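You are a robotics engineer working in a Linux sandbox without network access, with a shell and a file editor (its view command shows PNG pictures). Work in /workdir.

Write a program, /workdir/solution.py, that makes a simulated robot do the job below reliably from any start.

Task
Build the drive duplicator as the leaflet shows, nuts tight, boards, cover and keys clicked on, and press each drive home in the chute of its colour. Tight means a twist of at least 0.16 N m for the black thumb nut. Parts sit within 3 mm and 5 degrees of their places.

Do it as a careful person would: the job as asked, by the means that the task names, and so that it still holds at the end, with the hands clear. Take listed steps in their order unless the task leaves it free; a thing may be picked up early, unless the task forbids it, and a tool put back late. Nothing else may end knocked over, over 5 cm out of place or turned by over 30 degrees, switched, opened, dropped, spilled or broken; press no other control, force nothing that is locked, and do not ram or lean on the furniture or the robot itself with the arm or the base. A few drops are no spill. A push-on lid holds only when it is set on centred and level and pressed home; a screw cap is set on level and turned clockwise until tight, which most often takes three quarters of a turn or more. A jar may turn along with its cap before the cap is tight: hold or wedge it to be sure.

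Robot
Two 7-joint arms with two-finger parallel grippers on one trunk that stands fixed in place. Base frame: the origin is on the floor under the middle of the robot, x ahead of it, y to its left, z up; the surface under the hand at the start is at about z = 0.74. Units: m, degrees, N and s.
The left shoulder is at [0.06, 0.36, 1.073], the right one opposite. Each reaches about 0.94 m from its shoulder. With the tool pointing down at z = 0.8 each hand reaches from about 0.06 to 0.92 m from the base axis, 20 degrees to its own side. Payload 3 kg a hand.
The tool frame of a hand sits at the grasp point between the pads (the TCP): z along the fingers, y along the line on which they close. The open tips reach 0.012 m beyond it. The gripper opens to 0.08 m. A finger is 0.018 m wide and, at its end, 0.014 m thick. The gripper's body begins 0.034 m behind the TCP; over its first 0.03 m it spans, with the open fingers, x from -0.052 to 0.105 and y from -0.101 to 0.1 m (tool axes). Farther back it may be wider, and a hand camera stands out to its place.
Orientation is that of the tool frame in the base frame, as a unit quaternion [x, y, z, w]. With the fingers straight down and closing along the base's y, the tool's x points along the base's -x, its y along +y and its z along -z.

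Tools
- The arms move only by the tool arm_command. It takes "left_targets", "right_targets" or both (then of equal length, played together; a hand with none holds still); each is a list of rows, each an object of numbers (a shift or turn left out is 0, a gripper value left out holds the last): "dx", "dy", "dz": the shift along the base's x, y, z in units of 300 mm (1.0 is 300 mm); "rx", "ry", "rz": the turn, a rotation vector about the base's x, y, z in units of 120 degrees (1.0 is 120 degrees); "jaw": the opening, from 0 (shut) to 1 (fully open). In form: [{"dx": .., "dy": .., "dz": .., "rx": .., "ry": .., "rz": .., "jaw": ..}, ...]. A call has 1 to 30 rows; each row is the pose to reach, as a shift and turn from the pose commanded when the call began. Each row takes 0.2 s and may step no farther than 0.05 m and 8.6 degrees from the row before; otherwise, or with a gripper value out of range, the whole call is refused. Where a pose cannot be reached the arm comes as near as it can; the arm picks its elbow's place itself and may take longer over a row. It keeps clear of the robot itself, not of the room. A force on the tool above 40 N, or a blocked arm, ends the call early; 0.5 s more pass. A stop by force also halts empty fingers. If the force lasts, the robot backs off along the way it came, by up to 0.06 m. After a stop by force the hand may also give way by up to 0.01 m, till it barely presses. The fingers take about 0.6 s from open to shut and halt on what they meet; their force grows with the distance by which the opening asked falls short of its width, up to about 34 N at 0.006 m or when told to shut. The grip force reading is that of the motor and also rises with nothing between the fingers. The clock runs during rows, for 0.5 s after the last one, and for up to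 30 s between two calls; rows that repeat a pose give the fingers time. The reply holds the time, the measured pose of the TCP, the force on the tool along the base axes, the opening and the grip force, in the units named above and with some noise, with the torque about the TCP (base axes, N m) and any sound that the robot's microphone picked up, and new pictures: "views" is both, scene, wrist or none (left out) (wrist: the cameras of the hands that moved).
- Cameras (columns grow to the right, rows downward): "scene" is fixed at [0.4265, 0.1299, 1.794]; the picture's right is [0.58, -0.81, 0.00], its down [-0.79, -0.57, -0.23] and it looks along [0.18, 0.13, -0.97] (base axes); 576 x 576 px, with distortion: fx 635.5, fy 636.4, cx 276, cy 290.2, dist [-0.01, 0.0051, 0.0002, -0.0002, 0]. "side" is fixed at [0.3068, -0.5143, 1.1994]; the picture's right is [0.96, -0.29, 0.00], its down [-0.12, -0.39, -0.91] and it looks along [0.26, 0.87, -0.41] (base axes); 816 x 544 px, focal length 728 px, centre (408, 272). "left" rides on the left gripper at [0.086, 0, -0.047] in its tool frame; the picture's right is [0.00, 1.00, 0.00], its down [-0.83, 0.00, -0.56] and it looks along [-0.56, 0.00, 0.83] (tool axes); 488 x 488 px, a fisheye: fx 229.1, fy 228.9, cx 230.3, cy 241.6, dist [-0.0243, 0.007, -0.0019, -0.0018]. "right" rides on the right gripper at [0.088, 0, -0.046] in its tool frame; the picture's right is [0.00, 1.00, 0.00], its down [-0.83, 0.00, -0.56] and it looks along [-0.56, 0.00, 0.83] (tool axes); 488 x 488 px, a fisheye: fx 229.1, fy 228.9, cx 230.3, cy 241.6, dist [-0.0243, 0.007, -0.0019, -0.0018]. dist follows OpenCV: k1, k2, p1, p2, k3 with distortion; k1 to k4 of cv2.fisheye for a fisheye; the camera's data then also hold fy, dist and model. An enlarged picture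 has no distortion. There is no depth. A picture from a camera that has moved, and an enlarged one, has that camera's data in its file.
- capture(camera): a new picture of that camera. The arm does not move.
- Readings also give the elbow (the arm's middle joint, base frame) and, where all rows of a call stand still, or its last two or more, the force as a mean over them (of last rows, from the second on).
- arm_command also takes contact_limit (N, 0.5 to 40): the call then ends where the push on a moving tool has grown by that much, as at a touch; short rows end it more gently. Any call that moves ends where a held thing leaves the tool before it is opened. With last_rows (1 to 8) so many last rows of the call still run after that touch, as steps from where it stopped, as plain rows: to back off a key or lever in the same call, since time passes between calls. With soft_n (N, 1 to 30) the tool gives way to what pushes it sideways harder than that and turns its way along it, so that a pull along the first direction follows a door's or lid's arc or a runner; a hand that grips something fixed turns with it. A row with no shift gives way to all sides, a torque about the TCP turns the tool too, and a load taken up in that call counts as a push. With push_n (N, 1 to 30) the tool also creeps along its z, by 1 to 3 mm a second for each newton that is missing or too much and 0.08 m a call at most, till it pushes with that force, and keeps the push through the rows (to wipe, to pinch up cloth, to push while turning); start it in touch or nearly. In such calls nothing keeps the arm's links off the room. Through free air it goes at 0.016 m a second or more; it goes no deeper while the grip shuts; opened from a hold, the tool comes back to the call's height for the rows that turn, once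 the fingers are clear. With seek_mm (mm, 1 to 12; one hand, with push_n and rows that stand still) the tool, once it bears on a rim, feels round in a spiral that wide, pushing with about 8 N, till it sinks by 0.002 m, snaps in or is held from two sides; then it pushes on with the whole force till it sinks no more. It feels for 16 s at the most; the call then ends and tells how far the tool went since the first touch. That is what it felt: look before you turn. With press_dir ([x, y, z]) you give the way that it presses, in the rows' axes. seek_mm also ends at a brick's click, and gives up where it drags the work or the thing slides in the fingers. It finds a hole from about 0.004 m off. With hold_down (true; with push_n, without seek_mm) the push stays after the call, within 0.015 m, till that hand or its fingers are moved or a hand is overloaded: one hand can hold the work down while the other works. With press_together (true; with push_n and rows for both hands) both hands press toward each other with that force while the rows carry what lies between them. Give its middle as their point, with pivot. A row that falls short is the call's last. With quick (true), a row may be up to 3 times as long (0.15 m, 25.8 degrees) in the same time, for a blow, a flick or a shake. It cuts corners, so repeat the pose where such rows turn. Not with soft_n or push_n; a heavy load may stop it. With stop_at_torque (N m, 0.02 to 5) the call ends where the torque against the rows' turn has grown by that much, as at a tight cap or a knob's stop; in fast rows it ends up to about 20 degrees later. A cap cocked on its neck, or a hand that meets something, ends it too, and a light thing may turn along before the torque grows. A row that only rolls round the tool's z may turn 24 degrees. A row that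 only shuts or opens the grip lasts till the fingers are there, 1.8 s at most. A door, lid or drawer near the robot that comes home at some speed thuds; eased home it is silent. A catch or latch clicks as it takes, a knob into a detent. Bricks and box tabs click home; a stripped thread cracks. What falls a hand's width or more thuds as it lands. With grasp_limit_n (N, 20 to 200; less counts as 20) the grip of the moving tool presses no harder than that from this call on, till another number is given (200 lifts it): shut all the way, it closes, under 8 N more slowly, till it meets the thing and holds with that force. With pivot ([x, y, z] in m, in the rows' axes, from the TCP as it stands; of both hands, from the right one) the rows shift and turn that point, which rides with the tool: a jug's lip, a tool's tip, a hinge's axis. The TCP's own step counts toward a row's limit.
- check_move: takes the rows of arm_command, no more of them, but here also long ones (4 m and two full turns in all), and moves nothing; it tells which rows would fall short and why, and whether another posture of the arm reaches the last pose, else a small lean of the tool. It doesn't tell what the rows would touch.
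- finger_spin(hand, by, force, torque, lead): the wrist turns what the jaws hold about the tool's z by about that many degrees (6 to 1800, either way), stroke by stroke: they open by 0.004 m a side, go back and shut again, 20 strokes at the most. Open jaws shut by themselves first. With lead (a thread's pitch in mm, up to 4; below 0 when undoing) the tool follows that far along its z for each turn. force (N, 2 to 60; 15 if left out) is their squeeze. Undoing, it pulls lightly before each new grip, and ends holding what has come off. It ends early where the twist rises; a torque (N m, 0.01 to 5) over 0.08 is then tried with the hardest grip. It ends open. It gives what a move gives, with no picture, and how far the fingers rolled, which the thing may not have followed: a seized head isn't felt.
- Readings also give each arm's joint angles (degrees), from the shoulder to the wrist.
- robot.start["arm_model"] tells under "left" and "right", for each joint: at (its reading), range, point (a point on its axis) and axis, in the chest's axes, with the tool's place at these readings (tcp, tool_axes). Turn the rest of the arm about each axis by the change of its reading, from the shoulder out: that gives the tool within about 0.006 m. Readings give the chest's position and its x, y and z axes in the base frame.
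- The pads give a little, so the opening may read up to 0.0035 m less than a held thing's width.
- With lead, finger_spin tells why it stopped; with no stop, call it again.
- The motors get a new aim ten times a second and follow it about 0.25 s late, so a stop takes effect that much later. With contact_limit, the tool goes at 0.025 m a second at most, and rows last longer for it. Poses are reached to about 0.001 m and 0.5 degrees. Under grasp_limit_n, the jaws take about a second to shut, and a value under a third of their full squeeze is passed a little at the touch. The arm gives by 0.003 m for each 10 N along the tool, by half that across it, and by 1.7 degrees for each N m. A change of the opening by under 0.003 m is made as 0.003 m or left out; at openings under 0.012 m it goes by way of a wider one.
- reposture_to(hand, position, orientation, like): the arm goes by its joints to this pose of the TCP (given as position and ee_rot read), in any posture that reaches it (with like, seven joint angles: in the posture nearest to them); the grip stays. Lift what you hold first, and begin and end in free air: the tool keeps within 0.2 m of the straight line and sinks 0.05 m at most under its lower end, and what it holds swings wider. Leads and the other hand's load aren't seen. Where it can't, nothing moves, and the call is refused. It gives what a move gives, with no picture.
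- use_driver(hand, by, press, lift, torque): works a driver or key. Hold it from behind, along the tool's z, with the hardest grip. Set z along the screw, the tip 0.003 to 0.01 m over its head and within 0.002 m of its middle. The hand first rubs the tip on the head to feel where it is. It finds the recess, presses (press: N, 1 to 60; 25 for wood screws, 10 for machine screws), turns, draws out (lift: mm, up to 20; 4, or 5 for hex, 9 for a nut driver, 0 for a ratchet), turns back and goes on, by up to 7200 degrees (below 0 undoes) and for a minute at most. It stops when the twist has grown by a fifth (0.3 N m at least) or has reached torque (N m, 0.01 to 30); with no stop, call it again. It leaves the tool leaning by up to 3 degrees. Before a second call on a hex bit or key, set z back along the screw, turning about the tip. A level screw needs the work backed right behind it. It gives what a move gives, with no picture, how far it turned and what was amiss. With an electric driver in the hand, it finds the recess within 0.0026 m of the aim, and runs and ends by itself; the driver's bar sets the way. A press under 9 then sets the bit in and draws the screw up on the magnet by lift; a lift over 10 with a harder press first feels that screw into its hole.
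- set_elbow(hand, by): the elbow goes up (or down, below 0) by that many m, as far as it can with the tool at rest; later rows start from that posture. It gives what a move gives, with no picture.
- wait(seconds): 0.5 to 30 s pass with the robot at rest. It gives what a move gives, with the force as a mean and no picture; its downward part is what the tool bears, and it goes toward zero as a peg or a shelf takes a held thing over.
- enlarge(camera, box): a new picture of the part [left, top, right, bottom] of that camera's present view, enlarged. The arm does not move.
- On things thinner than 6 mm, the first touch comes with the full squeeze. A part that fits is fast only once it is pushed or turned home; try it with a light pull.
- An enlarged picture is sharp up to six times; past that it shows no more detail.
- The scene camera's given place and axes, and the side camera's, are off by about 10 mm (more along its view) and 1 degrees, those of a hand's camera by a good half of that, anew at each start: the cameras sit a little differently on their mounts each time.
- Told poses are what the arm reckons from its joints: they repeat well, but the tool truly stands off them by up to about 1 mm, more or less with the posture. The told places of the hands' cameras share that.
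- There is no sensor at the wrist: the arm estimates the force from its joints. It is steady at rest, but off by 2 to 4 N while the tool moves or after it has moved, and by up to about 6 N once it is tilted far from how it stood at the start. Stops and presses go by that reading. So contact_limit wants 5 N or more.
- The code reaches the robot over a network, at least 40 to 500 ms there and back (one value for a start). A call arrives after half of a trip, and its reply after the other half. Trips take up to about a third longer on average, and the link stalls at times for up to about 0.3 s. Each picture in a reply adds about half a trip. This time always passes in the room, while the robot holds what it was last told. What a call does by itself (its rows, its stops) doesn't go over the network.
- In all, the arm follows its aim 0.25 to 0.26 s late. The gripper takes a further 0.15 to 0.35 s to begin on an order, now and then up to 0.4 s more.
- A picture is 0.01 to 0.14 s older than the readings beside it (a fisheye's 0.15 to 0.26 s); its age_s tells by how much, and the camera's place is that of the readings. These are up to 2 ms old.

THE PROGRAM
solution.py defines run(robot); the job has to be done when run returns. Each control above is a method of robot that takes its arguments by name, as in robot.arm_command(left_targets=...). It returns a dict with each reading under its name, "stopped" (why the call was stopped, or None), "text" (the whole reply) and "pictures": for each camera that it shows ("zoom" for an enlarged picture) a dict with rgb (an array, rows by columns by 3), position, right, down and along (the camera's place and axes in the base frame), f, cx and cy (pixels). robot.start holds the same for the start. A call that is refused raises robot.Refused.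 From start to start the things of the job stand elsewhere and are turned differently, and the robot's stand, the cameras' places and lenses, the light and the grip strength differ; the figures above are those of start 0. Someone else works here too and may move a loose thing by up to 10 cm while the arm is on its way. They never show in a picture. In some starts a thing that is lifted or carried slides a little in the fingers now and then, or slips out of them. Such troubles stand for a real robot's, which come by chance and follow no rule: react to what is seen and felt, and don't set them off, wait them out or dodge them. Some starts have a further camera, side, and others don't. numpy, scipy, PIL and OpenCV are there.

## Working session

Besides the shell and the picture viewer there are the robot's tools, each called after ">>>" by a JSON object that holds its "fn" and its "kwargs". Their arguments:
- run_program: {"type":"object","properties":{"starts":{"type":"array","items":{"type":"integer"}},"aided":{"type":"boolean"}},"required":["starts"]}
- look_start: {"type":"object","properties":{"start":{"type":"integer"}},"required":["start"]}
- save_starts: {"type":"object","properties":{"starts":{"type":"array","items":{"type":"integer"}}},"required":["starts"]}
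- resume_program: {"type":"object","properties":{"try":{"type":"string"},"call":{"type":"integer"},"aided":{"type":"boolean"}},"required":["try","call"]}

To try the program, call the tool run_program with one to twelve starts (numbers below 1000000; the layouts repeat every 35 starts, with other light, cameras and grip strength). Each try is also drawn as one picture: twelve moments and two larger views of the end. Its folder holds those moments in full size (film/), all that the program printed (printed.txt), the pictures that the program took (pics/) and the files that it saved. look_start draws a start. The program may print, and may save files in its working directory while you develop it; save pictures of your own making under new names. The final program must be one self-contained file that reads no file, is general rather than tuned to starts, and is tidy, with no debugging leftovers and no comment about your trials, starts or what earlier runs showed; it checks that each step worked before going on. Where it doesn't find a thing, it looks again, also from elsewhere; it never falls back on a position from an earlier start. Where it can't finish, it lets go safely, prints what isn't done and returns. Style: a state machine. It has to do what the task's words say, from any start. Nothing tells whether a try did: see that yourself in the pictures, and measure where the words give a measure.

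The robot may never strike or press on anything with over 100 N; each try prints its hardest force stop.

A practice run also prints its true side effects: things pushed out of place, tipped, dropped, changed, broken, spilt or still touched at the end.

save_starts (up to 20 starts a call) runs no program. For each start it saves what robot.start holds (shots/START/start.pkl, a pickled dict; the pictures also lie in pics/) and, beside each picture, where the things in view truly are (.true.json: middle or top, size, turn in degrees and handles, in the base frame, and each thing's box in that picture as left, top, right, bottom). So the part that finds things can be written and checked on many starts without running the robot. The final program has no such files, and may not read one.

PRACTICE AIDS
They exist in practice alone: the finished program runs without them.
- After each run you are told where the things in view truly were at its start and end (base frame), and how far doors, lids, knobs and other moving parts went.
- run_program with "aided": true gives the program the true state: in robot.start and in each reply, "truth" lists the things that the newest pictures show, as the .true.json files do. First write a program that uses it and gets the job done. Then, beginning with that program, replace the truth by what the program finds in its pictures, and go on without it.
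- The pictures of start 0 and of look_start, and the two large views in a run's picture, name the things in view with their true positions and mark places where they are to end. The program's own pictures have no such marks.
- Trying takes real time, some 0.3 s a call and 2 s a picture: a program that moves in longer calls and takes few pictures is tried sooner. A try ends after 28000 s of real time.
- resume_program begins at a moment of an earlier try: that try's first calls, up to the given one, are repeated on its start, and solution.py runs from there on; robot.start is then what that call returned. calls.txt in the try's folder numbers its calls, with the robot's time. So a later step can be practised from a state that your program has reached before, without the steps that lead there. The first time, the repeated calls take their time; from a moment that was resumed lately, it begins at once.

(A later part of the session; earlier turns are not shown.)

```bash
cd /workdir; cat src/j_job.py
```

```text
# ---------------------------------------------------------------- the job, state by state

PUSHES = (28.0, 35.0)
ON_TABLE = (6, 6, 1.0, 0.2, 0.2, 6)
MOST_SETBACKS = 10
SWING, TIGHT, FEWEST_STROKES, MOST_STROKES = 68, 0.3, 39, 60


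def measure(views, shape, T, screens, reach):
    """The pose of a shape that rests within reach mm of T, and its share of edges found."""
    poses = [T @ place(yaw=yaw) for yaw in np.arange(-(reach // 3), reach // 3 + 1) * 1.5]
    poses = sweep(views, shape, poses, lattice(np.eye(3)[:2], reach, 0.8), screens, 2)
    return best_fit(views, shape, poses, (6, 6, 1.5, 2, 2, 6) if shape is DRIVE else ON_TABLE, screens=screens)


def along_sight(view, shape, T, wanted, normal=None):
    """The pose T, shifted along the line of sight to where it is nearest to the pose wanted (in the direction normal).

    One camera tells a small part's distance only roughly. If T is far from wanted, it stays as it is."""
    middle = apply(T, shape.middle)
    sight, miss = unit(middle - view.T[:3, 3]), apply(wanted, shape.middle) - middle
    normal, leeway = (sight, 1.5 * MM) if normal is None else (normal, 5 * MM)
    shift = sight * (miss @ normal) / (sight @ normal)
    return shifted(T, shift) if np.linalg.norm(shift) < 5 * MM and np.linalg.norm(miss - shift) < leeway else T


def measure_askew(hand, views):
    """Finds how far a part that was gripped askew has lined up with the pads."""
    shape, grip, tool = hand.thing.kind.shape, hand.grip, views[0].tool
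    holds = [hand.hold] + [inv(blend(grip.first, grip.T, share)) for share in np.linspace(0, 1, 13)]
    poses = sweep(views, shape, [tool @ hold for hold in holds], lattice(tool[:3, :2].T, 4, 0.8))
    hand.hold = inv(tool) @ best_fit(views, shape, poses, (2, 2, 2, 2, 2, 2))[0]


def measure_hold(hand, views, screens=()):
    """Finds how the part sits in the fingers: as before, unless it has slid. Gives its share of edges found."""
    shape, tool = hand.thing.kind.shape, views[0].tool
    pads, own = tool @ place(z=7), place(z=-7) @ hand.hold
    sights = [(view, shape, lambda x, _: pads @ twist(x) @ own) for view in views]
    across, upright = tool[:3, :2].T, [tool[:3, 0], UP]
    fine = np.linspace(-3, 3, 1 + 2 * math.ceil(np.linalg.norm(own[:3, 3]) / 0.02))

    def fits(x, tilts, shifts, spread):
        poses = sweep(views, shape, [pads @ twist(x) @ pose(R=rot_y(tilt)) @ own for tilt in tilts], shifts, screens)
        return [adjust(sights, untwist(inv(pads) @ T @ inv(own)), spread, (1.2, 0.8, 0.5, 0.4), screens) for T in poses]

    def best(found):
        return max(found, key=lambda fitted: fitted[1] - np.abs(fitted[0]) @ (0.01, 0.03, 0.015, 0.01, 0.005, 0.01))

    x, support = best(fits(np.zeros(6), fine, lattice(across, 2.5, 0.5), (2, 1, 0.25, 1, 2, 2)))
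    if support < 0.75 or abs(x[0]) > 2 or shape is DRIVE:
        loose = (2, 1, 5, 2, 10, 3)
        found = [(x, support + 0.03)] + fits(np.zeros(6), range(-24, 25, 3), lattice(upright, 7, 0.7), loose)
        for _ in range(2):
            found += fits(best(found)[0], fine, lattice(upright, 3, 0.5), loose)
        x, support = best(found)
    T = pads @ twist(x) @ own
    hand.hold = inv(tool) @ along_sight(views[0], shape, T, pads @ pose(R=twist(x)[:3, :3]) @ own)
    return support


def turned_round(hand, views):
    """Whether a held drive faces the other way than was thought. If so, the hold and the grip are put right."""
    same, other = copy.copy(hand), copy.copy(hand)
    other.hold = hand.hold @ place(yaw=180)
    if measure_hold(other, views) < measure_hold(same, views) + 0.04:
        return False
    hand.hold = other.hold
    hand.grip = min(DRIVE_GRIPS, key=lambda grip: np.linalg.norm((grip.T - inv(other.hold)) * (1, 1, 1, 25)))
    return True


class Job:
    """The state machine. Each state is a method that gives the next one; a Trouble leads to recover."""

    def __init__(self, robot):
        self.cell = Cell(robot)
        self.plan, self.seat, self.hand, self.thing = None, None, None, None
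        self.setbacks, self.trouble, self.attempts, self.faults = 0, None, 0, []

    def run(self):
        state = self.survey
        while state and self.setbacks <= MOST_SETBACKS + 3:
            try:
                state = state()
            except Exception as trouble:
                self.setbacks += 1
                self.trouble = trouble if self.setbacks <= MOST_SETBACKS + 1 else self.trouble
                state = self.recover
        if state:
            self.let_go()
        for fault in self.faults:
            print("Not right:", fault)
        if self.open_seats():
            print("Stopped:", self.trouble)
            print("Not done:", ", ".join(seat.name for step in self.open_seats() for seat in step))

    # ---- helpers

    def open_seats(self):
        filled = [thing.seat for thing in self.cell.seated()]
        return [step for step in ([seat for seat in step if seat not in filled] for step in LEAFLET) if step]

    def home(self):
        """The pose that the part has when it is right home."""
        seat = self.cell.base.T @ self.seat.T
        return min((seat @ place(yaw=turn) for turn in self.seat.kind.turns),
                   key=lambda T: angle_between(T, self.plan.goal))

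    def height(self):
        """How far the part in the hand is above the place to which it should slide freely."""
        return (self.hand.pose @ self.hand.hold - self.home())[2, 3] - self.seat.rest

    def release(self, gap):
        hand = self.hand
        hand.move(max(hand.width, hand.grip.width) + gap, rest=1)
        hand.thing = None
        hand.move(hand.aim @ place(z=-4), step=4 * MM)
        hand.lift(HOVER)

    def look_at_load(self):
        hand = self.hand
        hand.settle()
        if hand.width < hand.grip.width - 2.5 * MM:
            raise Trouble(f"the {self.thing.kind.name} has slipped out of the fingers")
        return hand.look(apply(hand.pose @ hand.hold, self.thing.kind.shape.corners), 10 * MM)

    def look_at_base(self, assembly):
        near = apply(self.cell.base.T, assembly.point)
        return self.hand.look(near[np.linalg.norm((near - self.home()[:3, 3])[:, :2], axis=1) < 0.11], 5 * MM)

    def find_base(self, views, assembly, screens):
        """Corrects the base's pose from these pictures. Gives whether it was found."""
        base = self.cell.base
        for reach, enough, enough_in_place in ((4, 0.6, 0.6), (15, 0.48, 0.36)):
            T, support = measure(views, assembly, grounded(assembly, base.T), screens, reach)
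            self.report("base", T, support)
            if support > (enough_in_place if alike(BASE, T, base.T, 2 * MM, 1) else enough):
                self.cell.move_base(T)
                self.hand.levels.append(T[2, 3])
                return True
        return False

    def mend(self, fault):
        """A part that is not right gets picked up and fitted anew, unless it is fast. Then the fault is only noted."""
        if not (self.hand.clicks or self.thing.kind is NUT or self.thing.kind.shape is DRIVE):
            raise Trouble(fault)
        self.faults.append(fault)
        return self.accept

    # ---- states

    def survey(self):
        self.cell.survey()
        return self.choose

    def choose(self):
        """Picks the next move from the leaflet's first open step."""
        self.hand, self.thing, self.attempts = None, None, 0
        if not self.open_seats() or self.setbacks > MOST_SETBACKS:
            return self.finish
        seats = self.open_seats()[0]
        self.plan, self.seat = self.cell.plan(seats)
        if not self.plan:
            for thing in self.cell.wanted(seats):
                self.cell.forget(thing)
            raise Trouble(f"no way was found to fit the {seats[0].name}")
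        self.hand, self.thing = self.plan.hand, self.plan.thing
        return self.sight

    def sight(self):
        """Looks at the part from just above it."""
        plan, hand, thing = self.plan, self.hand, self.thing
        shape, screens = thing.kind.shape, self.cell.screens(thing)
        self.cell.go_over(hand, shifted(plan.start @ plan.grip.first, HOVER * UP), plan.first)
        hand.move(plan.grip.opening, rest=1)
        views = hand.look(apply(thing.T, shape.corners), 12 * MM)
        T, support = measure(views, shape, thing.T if thing.perched else grounded(shape, thing.T), screens, 12)
        self.report("sight", T, support, likeness(views, thing.kind, T))
        if support < 0.5:
            raise Trouble(f"the {thing.kind.name} is not where it was")
        if shape is not DRIVE:
            level = thing.T[2, 3] if thing.perched else np.median(hand.levels)
            T = along_sight(views[0], shape, T, shifted(T, (level - T[2, 3]) * UP), UP)
        if thing.kind.round:
            T = pose(T[:3, 3], thing.T[:3, :3])
        self.report("level", T)
        plan.start, thing.T = T @ inv(thing.T) @ plan.start, T
        return self.pick

    def pick(self):
        hand, thing, grip = self.hand, self.thing, self.plan.grip
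        goal = self.plan.start @ grip.first
        if hand.descend(goal, self.plan.start[:3, :3] @ grip.axis) and hand.pose[2, 3] > goal[2, 3] + 1.5 * MM:
            raise Trouble(f"the fingers met something on their way down to the {thing.kind.name}")
        hand.move(0, rest=1)
        if not max(0.5 * MM, grip.width - 4 * MM) < hand.width < grip.widest + 2 * MM:
            raise Trouble(f"the fingers did not get hold of the {thing.kind.name}")
        hand.thing, hand.grip, hand.hold, thing.perched = thing, grip, inv(grip.T), False
        if hand.lift(HOVER):
            raise Trouble(f"the {thing.kind.name} did not come up")
        if grip.askew:
            measure_askew(hand, self.look_at_load())
            self.report("gauge", hand.pose @ hand.hold, untwist(hand.hold @ hand.grip.T))
        return self.carry

    def carry(self):
        plan = self.plan
        self.cell.go_over(self.hand, shifted(plan.goal @ inv(self.hand.hold), plan.rise * UP), plan.last)
        return self.align if self.seat else self.set_down

    def set_down(self):
        """Puts the part on a free spot, from where it can be gripped anew."""
        hand, goal = self.hand, self.plan.goal
        measure_hold(hand, self.look_at_load())
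        self.report("down", hand.pose @ hand.hold, untwist(hand.hold @ hand.grip.T))
        hand.descend(shifted(goal @ inv(hand.hold), -2 * MM * UP))
        self.thing.T, self.thing.relays = goal, self.thing.relays + 1
        self.release(10 * MM)
        if self.thing.kind in LIES:
            raise Trouble(f"the {self.thing.kind.name} had fallen over")
        return self.choose

    def align(self):
        """Brings the part over its seat, seeing both in the same pictures."""
        hand, shape, assembly = self.hand, self.thing.kind.shape, self.cell.assembly()
        if shape is DRIVE and not self.attempts and turned_round(hand, self.look_at_load()):
            raise Trouble(f"the {self.thing.kind.name} is held the wrong way round")
        for _ in range(4):
            views = self.look_at_load() + self.look_at_base(assembly)
            own = measure_hold(hand, views, [(assembly, self.cell.base.T, 0)])
            held = views[0].tool @ hand.hold
            found = self.find_base(views, assembly, [(shape, held, MM)])
            self.report("align", held, own, self.support, untwist(hand.hold @ hand.grip.T))
            if own < 0.3:
                raise Trouble(f"the {self.thing.kind.name} does not sit right in the fingers")
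            if not found:
                raise Trouble("the base is not where it was")
            over = shifted(self.home(), (self.seat.entry + 5 * MM) * UP)
            if hand.descend(over @ inv(hand.hold)):
                hand.lift(8 * MM)
            elif np.linalg.norm((over - held)[:3, 3] * (1, 1, 0.05)) < 2 * MM and angle_between(over, held) < 2:
                break
        return self.insert

    def insert(self):
        """Lowers the part into its seat. If it comes to bear too high, it is aligned anew, then felt into place."""
        hand, seat = self.hand, self.seat
        hand.clicks, self.attempts = 0, self.attempts + 1
        hand.descend(shifted(self.home() @ inv(hand.hold), (seat.rest - 2 * MM) * UP))
        hand.settle()
        self.report("touch", hand.pose @ hand.hold, self.height() / MM)
        leeway = 8 * MM if seat.kind.shape is DRIVE else 2.5 * MM
        if self.height() > leeway and self.attempts > (seat.kind is COVER):
            hand.feel()
            self.report("seek", hand.pose @ hand.hold, self.height() / MM)
        if self.height() < leeway:
            return self.tighten if seat.kind is NUT else self.seat_part
        hand.lift(max(5 * MM, seat.entry - seat.rest + 8 * MM - self.height()))
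        if self.attempts > 2:
            raise Trouble(f"the {seat.name} did not go into its place")
        return self.align

    def seat_part(self):
        """Clicks the part on if the fingers hold it near its middle, and lets go."""
        hand, kind = self.hand, self.thing.kind
        if kind.presses and kind.shape is not DRIVE and abs(hand.grip.T[0, 3]) < 0.04:
            hand.push(PUSHES[0])
            self.report("push", hand.pose @ hand.hold, self.height() / MM)
        self.thing.T, self.thing.perched = self.home(), True
        self.release(RELEASE + MM)
        return self.press if kind.presses and not hand.clicks else self.inspect

    def press(self):
        """Presses on the part's middle with the fingertips until it clicks."""
        thing = self.thing
        ways = self.cell.approaches(thing, shifted(thing.T, self.seat.rest * UP), 20 * MM, grips=thing.kind.presses)
        plan = cheapest(thing, ways, ways)
        if not plan:
            raise Trouble(f"no way was found to press the {self.seat.name} home")
        hand, goal = plan.hand, plan.goal @ plan.grip.T
        self.cell.go_over(hand, shifted(goal, 20 * MM * UP), plan.last)
        self.hand, hand.clicks = hand, 0
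        hand.move(plan.grip.width, rest=1)
        for force in PUSHES:
            if not hand.clicks:
                hand.descend(shifted(goal, -8 * MM * UP))
                hand.settle()
                self.report("tips", thing.T, (hand.pose - goal)[2, 3] / MM)
                if hand.pose[2, 3] > goal[2, 3] + 2.5 * MM and thing.kind.shape is not DRIVE:
                    hand.feel()
                hand.push(force)
                self.report("press", thing.T, (hand.pose - goal)[2, 3] / MM)
                hand.move(shifted(goal, 8 * MM * UP))
        hand.lift(HOVER)
        hand.move(OPEN / 2)
        return self.inspect if hand.clicks else self.mend(f"the {self.seat.name} did not click home")

    def tighten(self):
        """Runs the nut down in strokes that keep the fingers off the chutes, until the twist ends most of them.

        The strokes differ a little, so that the fingers meet the nut's ribs in different ways."""
        hand, tight = self.hand, []
        end, loose = shifted(hand.aim @ place(yaw=SWING / 2), -5 * MM * UP), hand.grip.width + 5 * MM
        hand.move(shifted(end, 5 * MM * UP), loose, turn=10)
        hand.thing, self.thing.T = None, self.home()
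        while len(tight) < FEWEST_STROKES or sum(tight[-5:]) < 4:
            if len(tight) == MOST_STROKES:
                self.faults.append(f"the {self.seat.name} did not come tight")
                break
            tight.append(hand.twist(end, SWING - 7 * (len(tight) % 3), loose, TIGHT))
            self.spin(tight, end)
        hand.move(end @ place(yaw=-SWING / 2), turn=17)
        hand.lift(HOVER)
        return self.inspect

    def inspect(self):
        """Sees whether the part sits in its place, if need be from other sides too."""
        cell, thing, hand = self.cell, self.thing, self.hand
        shape, rest = thing.kind.shape, cell.assembly()
        tilt = 0.2 if shape is DRIVE else 2
        for attempt in range(3):
            hand.settle()
            views = hand.look(apply(thing.T, shape.corners), 12 * MM) + self.look_at_base(rest)
            self.find_base(views, rest, [(shape, thing.T, MM)])
            T, support = fit(views, shape, self.home(), (3, 3, 3, tilt, tilt, 3), screens=[(rest, cell.base.T, 0)])
            self.report("inspect", T, support, untwist(inv(self.home()) @ T))
            if support > 0.5 and alike(thing.kind, T, self.home(), 2.8 * MM, 4.5):
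                return self.accept
            postures = cell.viewpoints(hand, apply(thing.T, shape.high * UP), 0.2, -15, 0)
            if postures and attempt < 2:
                cell.travel(hand, postures[attempt * len(postures) // 2])
        return self.mend(f"the {self.seat.name} does not sit in its place")

    def accept(self):
        self.thing.T, self.thing.seat, self.setbacks = self.home(), self.seat, 0
        return self.choose

    def recover(self):
        """Gets the hands clear, looks at the table anew, and puts down what is held."""
        cell = self.cell
        if not cell.surveyed:
            return self.survey
        if self.hand:
            cell.mishaps.append(self.hand.pose)
        for hand in cell.hands:
            hand.settle()
            hand.aim = hand.pose
            if hand.thing and hand.width < hand.grip.width - 2.5 * MM:
                hand.thing = None
            if hand.pose[2, 3] < TABLE + 0.25:
                if not hand.thing and hand.jaw < hand.width - MM:
                    hand.move(hand.width + 6 * MM, rest=1)
                hand.lift(HOVER)
        thing = self.thing
        if thing in cell.loose() and not (thing.perched and cell.examine(thing)):
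            cell.forget(thing)
        cell.refresh((self.hand.pose if self.hand else cell.base.T)[:2, 3], self.setbacks % 3 == 0)
        return self.put_aside if self.hand and self.hand.thing else self.choose

    def put_aside(self):
        hand, thing = self.hand, self.thing
        for places in self.cell.free_places(thing):
            way = Approach(hand, [hand.grip], places, self.cell.obstacles(thing), 20 * MM, False, [])
            self.plan, self.seat = cheapest(thing, [way], [way]), None
            if self.plan:
                return self.carry
        raise Trouble(f"no room was found to put the {thing.kind.name} down")

    def let_go(self):
        """The last resort: sets down what is held right where the hand is, and draws the hands up."""
        for hand in self.cell.hands:
            with contextlib.suppress(Trouble):
                if hand.thing:
                    hand.lift(TABLE - (hand.pose @ hand.hold)[2, 3], contact_limit=TOUCH)
                hand.move(hand.width + 8 * MM, rest=1)
                hand.lift(max(0, TABLE + 0.25 - hand.pose[2, 3]))

    def finish(self):
        for hand in self.cell.hands:
            self.cell.park(hand)


def run(robot):
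    Job(robot).run()
```

```bash
cd /workdir; cat src/h_find.py
```

```text
# ---------------------------------------------------------------- searching the table for a shape

BINS, RIM_POINTS = 12, 56
CORNERS = np.array([(0.22, -0.4), (1.05, 0.7)])


def clear_of_hand(view, uv):
    """Which of these pixels show the table, not the hand."""
    if view.mask is None:
        view.mask = np.ones(view.rgb.shape[:2], np.uint8)
        for shape, T, _ in view.screens:
            corners = apply(inv(view.T) @ T, shape.solids[0].corners)
            lines = np.linspace(corners[:, None], corners[None], 9).reshape(-1, 3)
            seen = view.pixels(lines[lines[:, 2] > 0.2 * np.linalg.norm(lines, axis=1)])
            if len(seen) and (shape is FINGER or not view.model):
                cv2.fillConvexPoly(view.mask, cv2.convexHull(seen.astype(np.int32)), 0)
        view.mask = cv2.erode(view.mask, np.ones((9, 9), np.uint8), borderValue=0)
    return sample(view.mask, uv) * view.inside(uv) > 0


def edge_maps(views, height, low, high, cell):
    """For each direction, how clearly an edge crosses each cell of a level plane, and where that plane is seen."""
    x, y = (np.arange(a, b, cell) for a, b in zip(low, high))
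    maps, seen = np.zeros((BINS, len(x), len(y)), np.float32), np.zeros((len(x), len(y)), bool)
    for view in views:
        rim = np.array([(u, v) for u in (0, 0.5, 1) for v in (0, 0.5, 1)]) * view.size
        rays = view.rays(rim)
        rays[:, 2] = np.minimum(rays[:, 2], -0.1)
        ends = (view.T[:3, 3] + rays * (height - view.T[2, 3]) / rays[:, 2:])[:, :2]
        (i0, j0), (i1, j1) = (np.clip((f(ends, 0) - low) / cell, 0, seen.shape).astype(int) for f in (np.min, np.max))
        if min(i1 - i0, j1 - j0) < 8:
            continue
        uv = np.float32(view.project(np.stack(np.broadcast_arrays(x[i0:i1, None], y[j0:j1], height), -1)))
        valid = cv2.erode(clear_of_hand(view, uv).astype(np.uint8), np.ones((3, 3), np.uint8)) > 0
        blur = 0.5 * cell * view.f[0] / (view.T[2, 3] - height)
        flat = sample(smoothed(view, 0.7 if blur < 1 else 1.4 if blur < 2 else 2.8), uv)
        edges = directions(flat, 0.014) * valid[..., None]
        clearness = total(edges * edges) + 1e-9
        for k, angle in enumerate(np.arange(BINS) * 2 * np.pi / BINS):
            along = np.maximum(0, edges @ np.float32([-math.cos(angle), math.sin(angle)]))
            np.maximum(maps[k, i0:i1, j0:j1], along * along * along / clearness, out=maps[k, i0:i1, j0:j1])
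        seen[i0:i1, j0:j1] |= valid
    return maps, seen


def template(kind, yaw, eye):
    """The places and directions of a kind's edges in the level plane of its top, as seen from the direction eye.

    Of a part that stands upright, only the rims of its top count."""
    shape, R = kind.shape, rot_z(yaw)
    index = np.flatnonzero((shape.a[:, 2] - shape.b[:, 2] > 0.9) & (np.abs(shape.point[:, 2] - kind.top) < 4 * MM))
    points = shape.point[index] + shape.b[index] * shape.radius[index, None]
    if kind in LIES:
        index, points = shape.visible(eye @ R)
    some = np.linspace(0, len(index) - 1, RIM_POINTS).astype(int)
    flat = np.column_stack([np.eye(2), -eye[:2] / eye[2]]) @ R
    x, y = flat @ shape.along[index[some]].T
    return (points[some] - kind.top * UP) @ flat.T, np.round(np.arctan2(x, -y) * BINS / np.pi).astype(int) % BINS


def candidates(views, kind, foot, low, high, count):
    """The likeliest poses of a kind within the corners low and high. For a lie, the views have to look one way.

    Edges have to be there both along and across it, so that long straight lines don't pass for it."""
    eye, halves = (-views[0].T[:3, 2], 2) if kind in LIES else (UP, 1)
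    radius = np.linalg.norm(template(kind, 0, eye)[0], axis=1).max()
    cell = 0.65 * MM + radius / 60
    yaws = [0] if kind.round else np.linspace(0, 180 * halves, halves * round(2 * radius / cell), endpoint=False)
    templates = [template(kind, yaw, eye) for yaw in yaws]
    edge = math.ceil(max(np.abs(points).max() for points, _ in templates) / cell) + 1
    low = np.asarray(low) - edge * cell
    maps, seen = edge_maps(views, foot + kind.top, low, np.asarray(high) + edge * cell, cell)
    crowd = cv2.blur(maps.mean(0), (9, 9))
    for edges in maps:
        edges[:] = np.where(seen, cv2.GaussianBlur(edges, (0, 0), 0.7) - crowd, 0.15)
    n, m = np.array(seen.shape) - 2 * edge
    best, turn = np.full((n, m), -1.0, np.float32), np.zeros((n, m))
    for yaw, (points, bins) in zip(yaws, templates):
        sums, groups = np.zeros((2, n, m), np.float32), (bins - bins[0] + BINS // 4) % BINS // (BINS // 2)
        for group, k, (i, j) in zip(groups, bins, edge + np.round(points / cell).astype(int)):
            sums[group] += maps[k][i:i + n, j:j + m]
        counts = np.maximum(1, np.bincount(groups, minlength=2)).tolist()
        score = ((sums[0] + sums[1]) / RIM_POINTS + np.minimum(sums[0] / counts[0], sums[1] / counts[1])) / 2
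        turn[score > best] = yaw
        best = np.maximum(best, score)
    peaks = np.argwhere((best >= cv2.dilate(best, np.ones((9, 9), np.uint8))) & (best > 0.2))
    peaks = peaks[np.argsort(-best[tuple(peaks.T)])[:count]]
    return [pose((*(low + (p + edge) * cell), foot), rot_z(turn[tuple(p)])) for p in peaks]


def colours(view, kind, paint, T):
    """The tones of a patch of paint, or None where the view doesn't show it."""
    eye = apply(inv(T), view.T[:3, 3])
    uv = view.project(apply(T, paint.points))
    shown = clear_of_hand(view, uv) & (unit(eye - paint.points)[:, 2] > 0.2)
    shown &= ~kind.shape.hides(paint.points, eye, -0.8 * MM)
    return tones(sample(view.rgb, uv[None, shown]))[0] - view.grey if shown.mean() > 0.5 else None


def likeness(views, kind, T):
    """How well a kind's colours agree with the pictures, from 0 to 1. The best view counts, since others may glare."""
    matches = []
    for paint in kind.paints:
        found = [tones for tones in (colours(view, kind, paint, T) for view in views) if tones is not None]
        if found:
            matches.append(max(map(paint.agreement, found)))
    return np.mean(matches) if matches else 0.0


def showing(views, shape, T):
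    """Those of the views that show some of the shape."""
    points = apply(T, np.vstack([shape.corners, shape.middle]))
    return [view for view in views if view.inside(view.project(points)).any()]


def alike(kind, A, B, distance=4 * MM, angle=6):
    """Whether two poses are about the same for a thing of this kind."""
    return np.linalg.norm(A[:3, 3] - B[:3, 3]) < distance and (
        kind.round or min(angle_between(A @ place(yaw=turn), B) for turn in kind.turns) < angle)


def grounded(shape, T):
    """The pose T, set upright on the table. A drive may stand a little higher, in its rack."""
    return pose((*T[:2, 3], TABLE + 2 * MM * (shape is DRIVE)), rot_z(yaw_of(T)))


def appraise(sets, kind, T, screens=()):
    """How well the sets of pictures, each taken from one place, bear out a kind near the pose T; and its pose."""
    shape, fits, T = kind.shape, [], grounded(kind.shape, T)
    corners, screens = apply(T, shape.corners), [screen for screen in screens if screen[0] is not shape]
    sets = [views for views in sets if hidden(corners, views[0].T[:3, 3], screens).mean() < 0.3] or sets
    spread = (3, 3, 1.5, 1, 1, 3) if shape is DRIVE else (3, 3, 0.7, 0.3, 0.3, 3)
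    poses = [T @ place(yaw=yaw) for yaw in (range(-6, 7, 2) if kind in LIES else [0])]
    for views in sorted(sets, key=lambda views: np.linalg.norm(views[0].T[:3, 3] - T[:3, 3]))[:3]:
        views = showing(views, shape, T)
        if any(clear_of_hand(view, view.project(apply(T, [kind.top * UP])))[0] for view in views):
            rough = sweep(views, shape, poses, lattice(np.eye(3)[:2], 4, 1), count=2)
            found, support = best_fit(views, shape, rough, spread, (1.5, 1.0, 0.7))
            fits.append((support * likeness(views, kind, found) ** 0.7, found))
    if not fits:
        return 0.0, T
    fits.sort(key=lambda found: -found[0])
    return np.mean([score for score, _ in fits[:2]]), fits[0][1]


def search(sets, kinds, low, high, count=12, screens=()):
    """Sightings (score, kind, pose) of these kinds, which have one shape, between the corners low and high."""
    shape, sightings, tried = kinds[0].shape, [], []
    everywhere, lying = [view for views in sets for view in views], kinds[0] in LIES
    for views in [[view] for view in everywhere] if lying else sets:
        below, reach = views[0].T[:2, 3], 0.85 * (views[0].T[2, 3] - TABLE)
        frame = np.array([(0, 0), (0, 1), (1, 0), (1, 1)])
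        ends = np.vstack([view.on_plane(view.size * frame, TABLE) for view in views])
        near = np.max([low, below - reach, ends[:, :2].min(0)], 0)
        far = np.min([high, below + reach, ends[:, :2].max(0)], 0)
        if np.any(far - near < 0.02):
            continue
        for T in candidates(views, kinds[0], TABLE + 4 * MM * (shape is DRIVE), near, far, 2 if lying else count):
            if any(alike(kinds[0], T, other, 2 * MM, 2) for other in tried):
                continue
            tried.append(T)
            for kind in kinds:
                for turned in [T @ place(yaw=yaw) for yaw in (HALF if len(kind.turns) == 1 else (0,))]:
                    if likeness(showing(everywhere, shape, T), kind, turned) > 0.3:
                        score, found = appraise(sets, kind, turned, screens)
                        sightings += [(score, kind, found)] * int(score > 0.3)
    return sightings


def locate(sets, kind, spot):
    """The score and the pose of a kind near spot, in sets of close pictures from several sides.

    The part may have come to rest on something else, level or leaning."""
    shape, views, pivot = kind.shape, sum(sets, []), pose(kind.shape.middle)
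    starts, found = [], []
    for own in sets[:2]:
        for foot in TABLE + np.array([0, 12 * MM]):
            for T in candidates(own, kind, foot, spot - 0.025, spot + 0.025, 1):
                sight = own[0].T[:3, 3] - T[:3, 3]
                starts += [shifted(T @ place(yaw=yaw), rise * MM * sight / sight[2]) for rise in (0, 4, 8)
                           for yaw in (HALF if len(kind.turns) == 1 else [0])]
    leans = [pivot @ pose(R=turn(angle)) @ inv(pivot) for turn in (rot_x, rot_y) for angle in (-18, -11, -5, 5, 11, 18)]
    for tilts, loose, doubt in (([np.eye(4)], 0.3, 0), (leans, 10, 0.08)):
        tilted = [T @ tilt for T in starts for tilt in tilts]
        for T in sweep(views, shape, tilted, lattice(np.eye(3)[:2], 4, 1), count=4):
            T, _ = fit(views, shape, T, (5, 5, 5, loose, loose, 5), (3, 2, 1.5, 1, 0.7))
            support = np.mean([fit(own, shape, T, (0.7, 0.7, 0.7, 0.3, 0.3, 0.7), (1, 0.5))[1] for own in sets])
            sunk = apply(T, shape.skin)[:, 2].min() < TABLE - 2.5 * MM
            found.append((support * likeness(views, kind, T) ** 0.7 - doubt - 0.2 * sunk, T))
    return max(found + [(0.0, None)], key=lambda fitted: fitted[0])


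def fresh_patches(before, after, known):
    """The poses of the patches, the largest first, in which the picture after has new edges, away from known things."""
    cell, level = 1.5 * MM, TABLE + 8 * MM
    old, new = (edge_maps([view], level, *CORNERS, cell)[0] for view in (before, after))
    fresh = np.max([now - cv2.dilate(then, np.ones((3, 3), np.uint8)) for then, now in zip(old, new)], 0)
    fresh = np.uint8(cv2.blur(np.maximum(fresh, 0), (7, 7)) > 0.4)
    for thing in known:
        outline = after.on_plane(after.project(apply(thing.T, thing.kind.shape.corners)), level)
        hull = cv2.convexHull(np.int32((outline[:, :2] - CORNERS[0]) / cell)[:, ::-1])
        cv2.polylines(cv2.fillConvexPoly(fresh, hull, 0), [hull], True, 0, 20)
    patches = sorted(cv2.findContours(fresh, cv2.RETR_EXTERNAL, cv2.CHAIN_APPROX_SIMPLE)[0], key=cv2.contourArea)
    boxes = [cv2.minAreaRect(patch[:, 0, ::-1]) for patch in patches[::-1] if cv2.contourArea(patch) > 150]
    return [pose((*(CORNERS[0] + cell * np.array(middle)), TABLE), rot_z(yaw + 90 * (width > length)))
            for middle, (length, width), yaw in boxes]


def label_lead(views, drive, others):
    """By how much the face that should bear a drive's label is lighter than its back, which is black."""
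    lights = []
    for side in (-1, 1):
        own = np.array([(x, 13 * side, z) for x in (-42, -38, 38, 42) for z in range(90, 138, 4)]) * MM
        points, found = apply(drive.T, own), []
        for view in views:
            uv, eye = view.project(points), view.T[:3, 3]
            shown = clear_of_hand(view, uv) & (side * unit(apply(inv(drive.T), eye) - own)[:, 1] > 0.2)
            shown &= ~hidden(points, eye, [(other.kind.shape, other.T, 3 * MM) for other in others])
            found += list((tones(sample(view.rgb, uv[None]))[0] - view.grey)[shown, 0])
        lights.append(np.median(found) if len(found) > 8 else -1.05)
    return lights[0] - lights[1]


def overlap(kind, T, other, at):
    """Whether two things at these poses would stand in each other."""
    return any(np.mean(box_room(apply(inv(B) @ A, a.skin), b.low, b.high) < 0) > 0.3
               for a, A, b, B in ((kind.shape, T, other.shape, at), (other.shape, at, kind.shape, T)))


def choose(sightings, wanted, taken=()):
    """The best sightings, as many of each part as the list wanted names. Small things give way to large ones."""
    wanted, chosen = list(wanted), []
    for _, kind, T in sorted(sightings, key=lambda s: -s[0] - 2 * np.ptp(s[1].part.shape.corners, axis=0).max()):
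        if kind.part in wanted and not any(overlap(kind, T, other.kind, other.T) for other in chosen + list(taken)):
            wanted.remove(kind.part)
            chosen.append(Thing(kind, T))
    return chosen


def stereo(views, things):
    """Points above the table, apart from these things, in whole pictures that were taken side by side."""
    first = views[0]
    known = np.zeros(first.rgb.shape[:2], np.uint8)
    for thing in things:
        for solid in thing.kind.shape.solids:
            hull = cv2.convexHull(first.project(apply(thing.T, solid.corners)).astype(np.int32))
            cv2.fillConvexPoly(known, hull, 1)
    uv = np.stack(np.meshgrid(*(np.arange(0, n, 2.0) for n in first.size)), -1)
    rays, eye = first.rays(uv), first.T[:3, 3]
    valid = (rays[..., 2] < -0.55) & ((rays @ first.tool[:3, :3]) @ (0.2, 0, 1) > 0.1) & clear_of_hand(first, uv)
    valid &= cv2.dilate(known, np.ones((13, 13), np.uint8))[::2, ::2] == 0
    rays /= -np.minimum(rays[..., 2:], -0.4)
    fine = np.float32(np.stack(np.meshgrid(*(np.arange(n) / 8 for n in first.size)), -1))

    def power(image):
        return cv2.blur(total(image * image), (7, 7))[::2, ::2]

    own, *rest = (image - cv2.GaussianBlur(image, (0, 0), 3) for image in (smoothed(view, 0.7) for view in views))
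    detail = power(own)
    drops = 1 / np.linspace(1 / (eye[2] - TABLE + 0.04), 1 / (eye[2] - TABLE - 0.22), 80)
    costs = np.zeros((len(drops), *detail.shape), np.float32)
    for cost, drop in zip(costs, drops):
        for view, image in zip(views[1:], rest):
            seen = sample(image, sample(np.float32(view.project(eye + drop * rays[::4, ::4])), fine))
            cost += power(own - seen) / (detail + 2e-4) / len(rest)
    best = np.clip(costs.argmin(0), 3, len(drops) - 4)
    far, before, at, after, near = (np.take_along_axis(costs, best[None] + k, 0)[0] for k in (-3, -1, 0, 1, 3))
    for k in range(-4, 5):
        np.put_along_axis(costs, np.clip(best[None] + k, 0, len(drops) - 1), 9, 0)
    valid &= (detail > 4e-4) & (at < 0.5) & (np.minimum(far, near) > at + 0.12) & (costs.min(0) > 1.5 * at + 0.08)
    level = best + np.clip(0.5 * (before - after) / np.maximum(before - 2 * at + after, 1e-6), -1, 1)
    points = eye + rays[valid] * np.interp(level[valid], np.arange(len(drops)), drops)[:, None]
    return points[points[:, 2] > TABLE + 8 * MM]


def columns(clouds, things):
    """Short posts under those points which two of the clouds agree on and none of these things explain."""
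    points = np.vstack(clouds)
    witnesses = sum(cKDTree(cloud).query(points, distance_upper_bound=0.02)[0] < 1 for cloud in clouds)
    points = points[(witnesses > 1) & (cKDTree(points).query_ball_point(points, 7 * MM, return_length=True) >= 8)]
    for thing in things:
        points = points[box_room(apply(inv(thing.T), points), thing.kind.shape.low, thing.kind.shape.high) > 10 * MM]
    cells = np.unique(np.round((points - TABLE * UP) / (7 * MM)), axis=0)
    cells = np.unique(np.vstack([cells, cells - (0, 0, 3), cells - (0, 0, 6)]), axis=0)
    return cells[cells[:, 2] > 0] * 7 * MM + TABLE * UP


def left_edge(wholes):
    """The y of the first long straight line on the left, where the mat ends before the wall, or None."""
    low, cell = np.array([0.62, 0.46]), 2 * MM
    maps, seen = edge_maps(wholes, TABLE, low, (0.9, 0.8), cell)
    share = maps[BINS // 2].sum(0) / np.maximum(seen.sum(0), 40)
    return low[1] + cell * np.argmax(share > 0.75) if share.max() > 0.75 else None


def calibrate(sets, wholes, guess):
    """Finds the error of the camera's mount from sets of pictures of the base and whole ones of the open fingers.

    Gives it together with the base's pose and the share of edges found."""
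    spread = np.array([30, 30, 0.5, 0.1, 0.1, 10, 8, 8, 8, 0.8, 0.8, 0.8])
    seen = []
    for views in sets:
        for view in views:
            view.T = view.told
        for T in candidates(views, BASE, TABLE, guess[:2, 3] - 0.04, guess[:2, 3] + 0.04, 1):
            sight = unit(T[:3, 3] - views[0].T[:3, 3])
            poses = [shifted(T @ place(yaw=half + yaw), depth * MM * sight)
                     for half in HALF for yaw in (-1, 0, 1) for depth in range(-15, 16, 5)]
            poses = sweep(views, BASE.shape, poses, lattice(np.eye(3)[:2], 5, 1))
            seen.append((views[0], *best_fit(views, BASE.shape, poses, (3, 3, 4, 1, 1, 1))))
    if len(seen) < 3:
        return np.eye(4), guess, 0.0
    frame = max(seen, key=lambda found: found[2])[1]
    frame = pose((*frame[:2, 3], TABLE), rot_z(yaw_of(frame)))

    def base(x, view):
        return view.told @ inv(view.told @ twist(x[6:])) @ frame @ twist(x[:6])

    def pads(x, view):
        return view.told @ inv(view.told @ twist(x[6:])) @ view.tool

    def misses(x):
        return np.concatenate([0.3 * x / spread] + [untwist(inv(T) @ base(x, view)) * (2, 2, 1, 1, 1, 4) * support
                                                    for view, T, support in seen])

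    rough = least_squares(lambda x: misses(x - 1), np.ones(12), loss="soft_l1", diff_step=1e-3).x - 1
    sights = [(view, BASE.shape, base) for views in sets for view in views]
    x, _ = adjust(sights, rough, spread, (1.5, 1, 0.7))
    for view in map(copy.copy, wholes):
        view.T, view.screens = view.told, []
        sights.append((view, PADS, pads))
    x, support = adjust(sights, x, spread, (3, 2, 1.5, 1, 0.7, 0.5, 0.4))
    return twist(x[6:]), frame @ twist(x[:6]), support
```

```bash
cd /workdir; cat src/a_core.py; cat src/g_hand.py
```

```text
"""Builds the drive duplicator and presses the drives home.

The hand cameras find the parts by fitting models of their edges. A planner picks the hand, the grip and a clear way
for each part, and the state machine Job takes it to its seat, clicks or screws it on, and checks the result.
"""
import contextlib
import copy
import functools
import math
import re

import cv2
import numpy as np
from scipy.optimize import least_squares
from scipy.spatial import cKDTree
from scipy.spatial.distance import cdist
from scipy.spatial.transform import Rotation

cv2.setNumThreads(1)

MM = 0.001
HANDS = ("left", "right")
UP = np.array([0.0, 0.0, 1.0])
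TABLE = 0.74
NO_POINTS = np.zeros((0, 3))
OPEN = 80 * MM
TONES = np.array([[0.3, 0.5, 0.2], [0.6, -0.6, 0], [0.25, 0.25, -0.5]], np.float32)
PLATE_TONES = np.array([5.18, -0.03, -0.03])


# ---------------------------------------------------------------- poses

def pose(p=(0, 0, 0), R=None):
    T = np.eye(4)
    T[:3, 3] = p
    if R is not None:
        T[:3, :3] = R
    return T


def place(x=0.0, y=0.0, z=0.0, yaw=0.0):
    """An upright pose, given in mm and degrees."""
    return pose(np.array([x, y, z]) * MM, rot_z(yaw))


def rot(v):
    return cv2.Rodrigues(np.asarray(v, float))[0]


def rot_x(deg):
    return rot([math.radians(deg), 0, 0])


def rot_y(deg):
    return rot([0, math.radians(deg), 0])


def rot_z(deg):
    return rot([0, 0, math.radians(deg)])


def rotvec(R):
    return Rotation.from_matrix(R[:3, :3]).as_rotvec()


def inv(T):
    return pose(-T[:3, :3].T @ T[:3, 3], T[:3, :3].T)


def apply(T, points):
    return np.asarray(points, float) @ T[:3, :3].T + T[:3, 3]


def shifted(T, d):
    return pose(T[:3, 3] + d, T[:3, :3])


def yaw_of(T):
    return math.degrees(math.atan2(T[1, 0] - T[0, 1], T[0, 0] + T[1, 1]))


def wrap(deg):
    return (deg + 180) % 360 - 180


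def unit(v):
    return v / (np.linalg.norm(v, axis=-1, keepdims=True) + 1e-12)


def angle_between(A, B):
    return math.degrees(np.linalg.norm(rotvec(A[:3, :3].T @ B[:3, :3])))


def blend(A, B, s):
    turn = rotvec(B[:3, :3] @ A[:3, :3].T)
    return pose(A[:3, 3] + s * (B[:3, 3] - A[:3, 3]), rot(s * turn) @ A[:3, :3])


DOWN = np.diag([-1.0, 1.0, -1.0])


def tool_down(yaw, pitch=0.0):
    """Fingers down, turned by yaw; a positive pitch swings the tips away from the camera's side."""
    return rot_z(yaw) @ rot_y(-pitch) @ DOWN


# ---------------------------------------------------------------- pictures

class View:
    """A picture with its camera. T is the camera's pose in the base frame."""

    def __init__(self, picture):
        self.rgb = np.ascontiguousarray(picture["rgb"])
        axes = np.array([picture["right"], picture["down"], picture["along"]], float).T
        u, _, vt = np.linalg.svd(axes)
        self.told = pose(picture["position"], u @ vt)
        self.T = self.told.copy()
        self.f = np.array([picture["f"], picture.get("fy", picture["f"])], float)
        self.c = np.array([picture["cx"], picture["cy"]], float)
        self.model = picture.get("model")
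        self.dist = np.array(picture["dist"], float) if self.model else None
        self.size = np.array(self.rgb.shape[1::-1])
        self.screens, self.mask, self.grey = [], None, PLATE_TONES

    def pixels(self, q):
        """Pixels of points that are given in the camera's frame."""
        q = np.asarray(q, float)
        if self.model == "fisheye":
            r = np.hypot(q[..., 0], q[..., 1]) + 1e-12
            t = np.arctan2(r, q[..., 2])
            k = self.dist
            s = t * t
            xy = q[..., :2] * (t * (1 + s * (k[0] + s * (k[1] + s * (k[2] + s * k[3])))) / r)[..., None]
        else:
            xy = q[..., :2] / np.maximum(q[..., 2:], 1e-6)
            if self.model:
                k1, k2, p1, p2, k3 = self.dist
                x, y = xy[..., 0], xy[..., 1]
                s = np.minimum(x * x + y * y, 4.0)
                g = 1 + s * (k1 + s * (k2 + s * k3))
                xy = np.stack([x * g + 2 * p1 * x * y + p2 * (s + 2 * x * x),
                               y * g + p1 * (s + 2 * y * y) + 2 * p2 * x * y], -1)
        return xy * self.f + self.c

    def project(self, points):
        return self.pixels((np.asarray(points, float) - self.T[:3, 3]) @ self.T[:3, :3])

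    def rays(self, uv):
        """Directions in the base frame along which these pixels look."""
        xy = (np.asarray(uv, float) - self.c) / self.f
        if self.model == "fisheye":
            r = np.linalg.norm(xy, axis=-1, keepdims=True) + 1e-12
            t, k = r.copy(), self.dist
            for _ in range(8):
                s = t * t
                t = r / (1 + s * (k[0] + s * (k[1] + s * (k[2] + s * k[3]))))
            q = np.concatenate([xy / r * np.sin(t), np.cos(t)], -1)
        else:
            q = np.concatenate([xy, np.ones_like(xy[..., :1])], -1)
            for _ in range(4 if self.model else 0):
                q[..., :2] += xy - (self.pixels(q) - self.c) / self.f
        return unit(q) @ self.T[:3, :3].T

    def on_plane(self, uv, z):
        d = self.rays(uv)
        return self.T[:3, 3] + d * ((z - self.T[2, 3]) / d[..., 2])[..., None]

    def inside(self, uv, margin=2):
        return np.all((uv >= margin) & (uv <= self.size - 1 - margin), -1)
# ---------------------------------------------------------------- one hand with its camera

def finger_shape():
    """One finger, standing on its side: x away from the other finger, y along the tool's z."""
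    s = Shape()
    s.solids.append(Solid([(0, -45), (27, -45), (14, 12), (0, 12)], -10.5, 10.5))
    return s.done()


def palm_shape():
    s = Shape()
    s.solids.append(Solid(rectangle(-20, 20, -102, 102), -110, -34))
    return s.done()


def pads_shape():
    """The edges of the black pads that the camera sees when the fingers are open."""
    s, front = Shape(0.7), (1, 0, 0)
    s.solids = PALM.solids
    for side in (-1, 1):
        s.edge((8.8, side * 49, -3.5), (8.8, side * 49, 8), front, front)
        s.edge((8.8, side * 41, 9.3), (8.8, side * 48, 9.3), front, front)
        s.edge((7.5, side * 48.8, -5), (-7, side * 48.8, -5), -UP, -UP)
        s.edge((-8.8, side * 41, -5.25), (-8.8, side * 47.5, -5.25), -UP, -UP)
    return s.done()


GIVE = 0.4 * MM
TOUCH = 7.0
FINGER, PALM = finger_shape(), palm_shape()
PADS = pads_shape()
FINGER_AXES = np.array([[0.0, 0, 1], [1, 0, 0], [0, 1, 0]])


class Trouble(Exception):
    """A step did not go as it should."""


class Hand:
    def __init__(self, robot, name, readings):
        self.robot, self.name, self.readings = robot, name, readings
        self.arm = Arm(name, robot.start)
        self.lens = View(robot.start["pictures"][name])
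        self.mount = inv(self.pose) @ self.lens.told
        self.fix, self.grey, self.levels = np.eye(4), PLATE_TONES, [TABLE]
        self.aim, self.jaw = self.pose, OPEN
        self.thing, self.grip, self.hold, self.clicks = None, None, None, 0

    def read(self, what):
        return np.array(self.readings[self.name + "_" + what], float)

    @property
    def pose(self):
        return pose(self.read("position"), Rotation.from_quat(self.read("ee_rot")).as_matrix())

    @property
    def posture(self):
        return self.read("joint angles")

    @property
    def width(self):
        return float(self.read("grip_width"))

    @property
    def load(self):
        return (self.thing.kind.shape, self.hold) if self.thing else None

    def call(self, control, **arguments):
        try:
            reply = getattr(self.robot, control)(**arguments)
        except self.robot.Refused as refusal:
            raise Trouble(f"{control} was refused: {refusal}")
        self.readings.update(reply)
        self.clicks += len(re.findall(r"heard:.*(snap|click)", reply["text"]))
        return reply

    def move(self, *goals, step=30 * MM, turn=7.0, rest=0, **options):
        """Goes straight through these poses; a number among them is an opening. Gives why it stopped short, or None."""
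        path = [(self.aim, self.jaw)]
        for goal in goals:
            start, jaw = path[-1]
            if np.ndim(goal):
                length = np.linalg.norm(goal[:3, 3] - start[:3, 3])
                n = math.ceil(max(length / step, angle_between(start, goal) / turn, 0.1))
                path += [(blend(start, goal, (i + 1) / n), jaw) for i in range(n)]
            else:
                path.append((start, float(np.clip(goal, 0, OPEN))))
        path = path[1:] + path[-1:] * rest
        for first in range(0, len(path), 30):
            rows = []
            for T, self.jaw in path[first:first + 30]:
                numbers = np.r_[(T[:3, 3] - self.aim[:3, 3]) / 0.3, np.degrees(rotvec(T @ inv(self.aim))) / 120,
                                self.jaw / OPEN]
                rows.append(dict(zip(("dx", "dy", "dz", "rx", "ry", "rz", "jaw"), numbers.tolist())))
            stopped = self.call("arm_command", **{self.name + "_targets": rows}, **options)["stopped"]
            self.aim = self.pose if stopped or "push_n" in options else T
            if stopped:
                return stopped
        return None

    def lift(self, by, **options):
        return self.move(shifted(self.aim, by * UP), **options)

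    def descend(self, T, axis=UP):
        """Goes level to above the pose T, and gently down to it along axis. Gives why it stopped short, or None."""
        above = shifted(T, max(0.0, self.aim[2, 3] - T[2, 3]) * axis / axis[2])
        return self.move(above) or self.move(T, step=4 * MM, contact_limit=TOUCH)

    def push(self, force):
        """Presses down harder and harder, until a click or this force, and eases off again.

        The arm gives outward under the load, so its aim is led inward as it goes down."""
        start, idle, depth = self.aim, self.read("ft_force")[2], 0.0
        down = 0.28 * unit((self.arm.shoulder - start[:3, 3]) * [1, 1, 0]) - UP
        while not self.clicks and depth < 35 * MM:
            missing = force - (self.read("ft_force")[2] - np.clip(idle, -3, 3))
            depth += np.clip(missing, 1, 12) * GIVE
            if self.move(shifted(start, depth * down), step=2 * MM, rest=2) or missing < 1:
                break
        self.move(pose(self.pose[:3, 3], start[:3, :3]), step=4 * MM, rest=1)

    def feel(self):
        """Bears lightly on the part and feels round for the way in. The closing touch takes the push off."""
        self.move(rest=2, push_n=10, press_dir=[0, 0, -1], seek_mm=4)
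        self.lift(-8 * MM, step=2 * MM, contact_limit=5)

    def twist(self, end, stroke, loose, torque):
        """Grips, turns clockwise by stroke to the pose end, and opens. Gives whether this torque ended the turn."""
        self.move(end @ place(yaw=-stroke), 0, turn=17)
        stopped = self.move(end, turn=12, stop_at_torque=torque)
        self.move(loose, rest=1)
        return "torque" in (stopped or "")

    def swing(self, q, splits=2):
        """Goes by the joints to the posture q, if need be in stages. Gives why it stopped short, or None."""
        T = self.arm.chain(q)[2][0]
        try:
            stopped = self.call("reposture_to", hand=self.name, position=T[:3, 3].tolist(), like=list(map(float, q)),
                                orientation=Rotation.from_matrix(T[:3, :3]).as_quat().tolist())["stopped"]
        except Trouble:
            if not splits:
                raise
            return self.swing((self.posture + q) / 2, splits - 1) or self.swing(q, splits - 1)
        self.aim = self.pose
        return stopped

    def settle(self):
        self.call("wait", seconds=0.5)

    def view(self, picture):
        view = View(picture)
        view.T, view.tool, view.grey = view.told @ self.fix, view.told @ inv(self.mount), self.grey
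        view.screens = [(PALM, view.tool, MM)] + [
            (FINGER, view.tool @ place(yaw=yaw) @ pose((0, self.width / 2, 0), FINGER_AXES), 0.7 * MM) for yaw in HALF]
        self.aim = view.tool
        return view

    def capture(self):
        return self.view(self.call("capture", camera=self.name)["pictures"][self.name])

    def enlarge(self, middle, half):
        half = int(np.clip(half, 41, 170))
        x, y = np.clip(middle, half, self.lens.size - half).astype(int).tolist()
        return self.view(self.call("enlarge", camera=self.name, box=[x - half, y - half, x + half, y + half])
                         ["pictures"]["zoom"])

    def look(self, points, margin=6 * MM, widest=200):
        """Enlarged pictures that together show these points, none over widest pixels of the camera's own."""
        self.lens.T = self.pose @ self.mount @ self.fix
        uv = self.lens.project(points)
        edge = margin * self.lens.f[0] / np.linalg.norm(points - self.lens.T[:3, 3], axis=1).min()
        span = np.ptp(uv, axis=0) + 1
        tile = ((uv - uv.min(0)) / span * np.ceil(span / widest)).astype(int) @ [1, 100]
        return [self.enlarge((part.min(0) + part.max(0)) / 2, np.ptp(part, axis=0).max() / 2 + edge)
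                for part in (uv[tile == number] for number in np.unique(tile)) if len(part) > len(uv) / 30]
```

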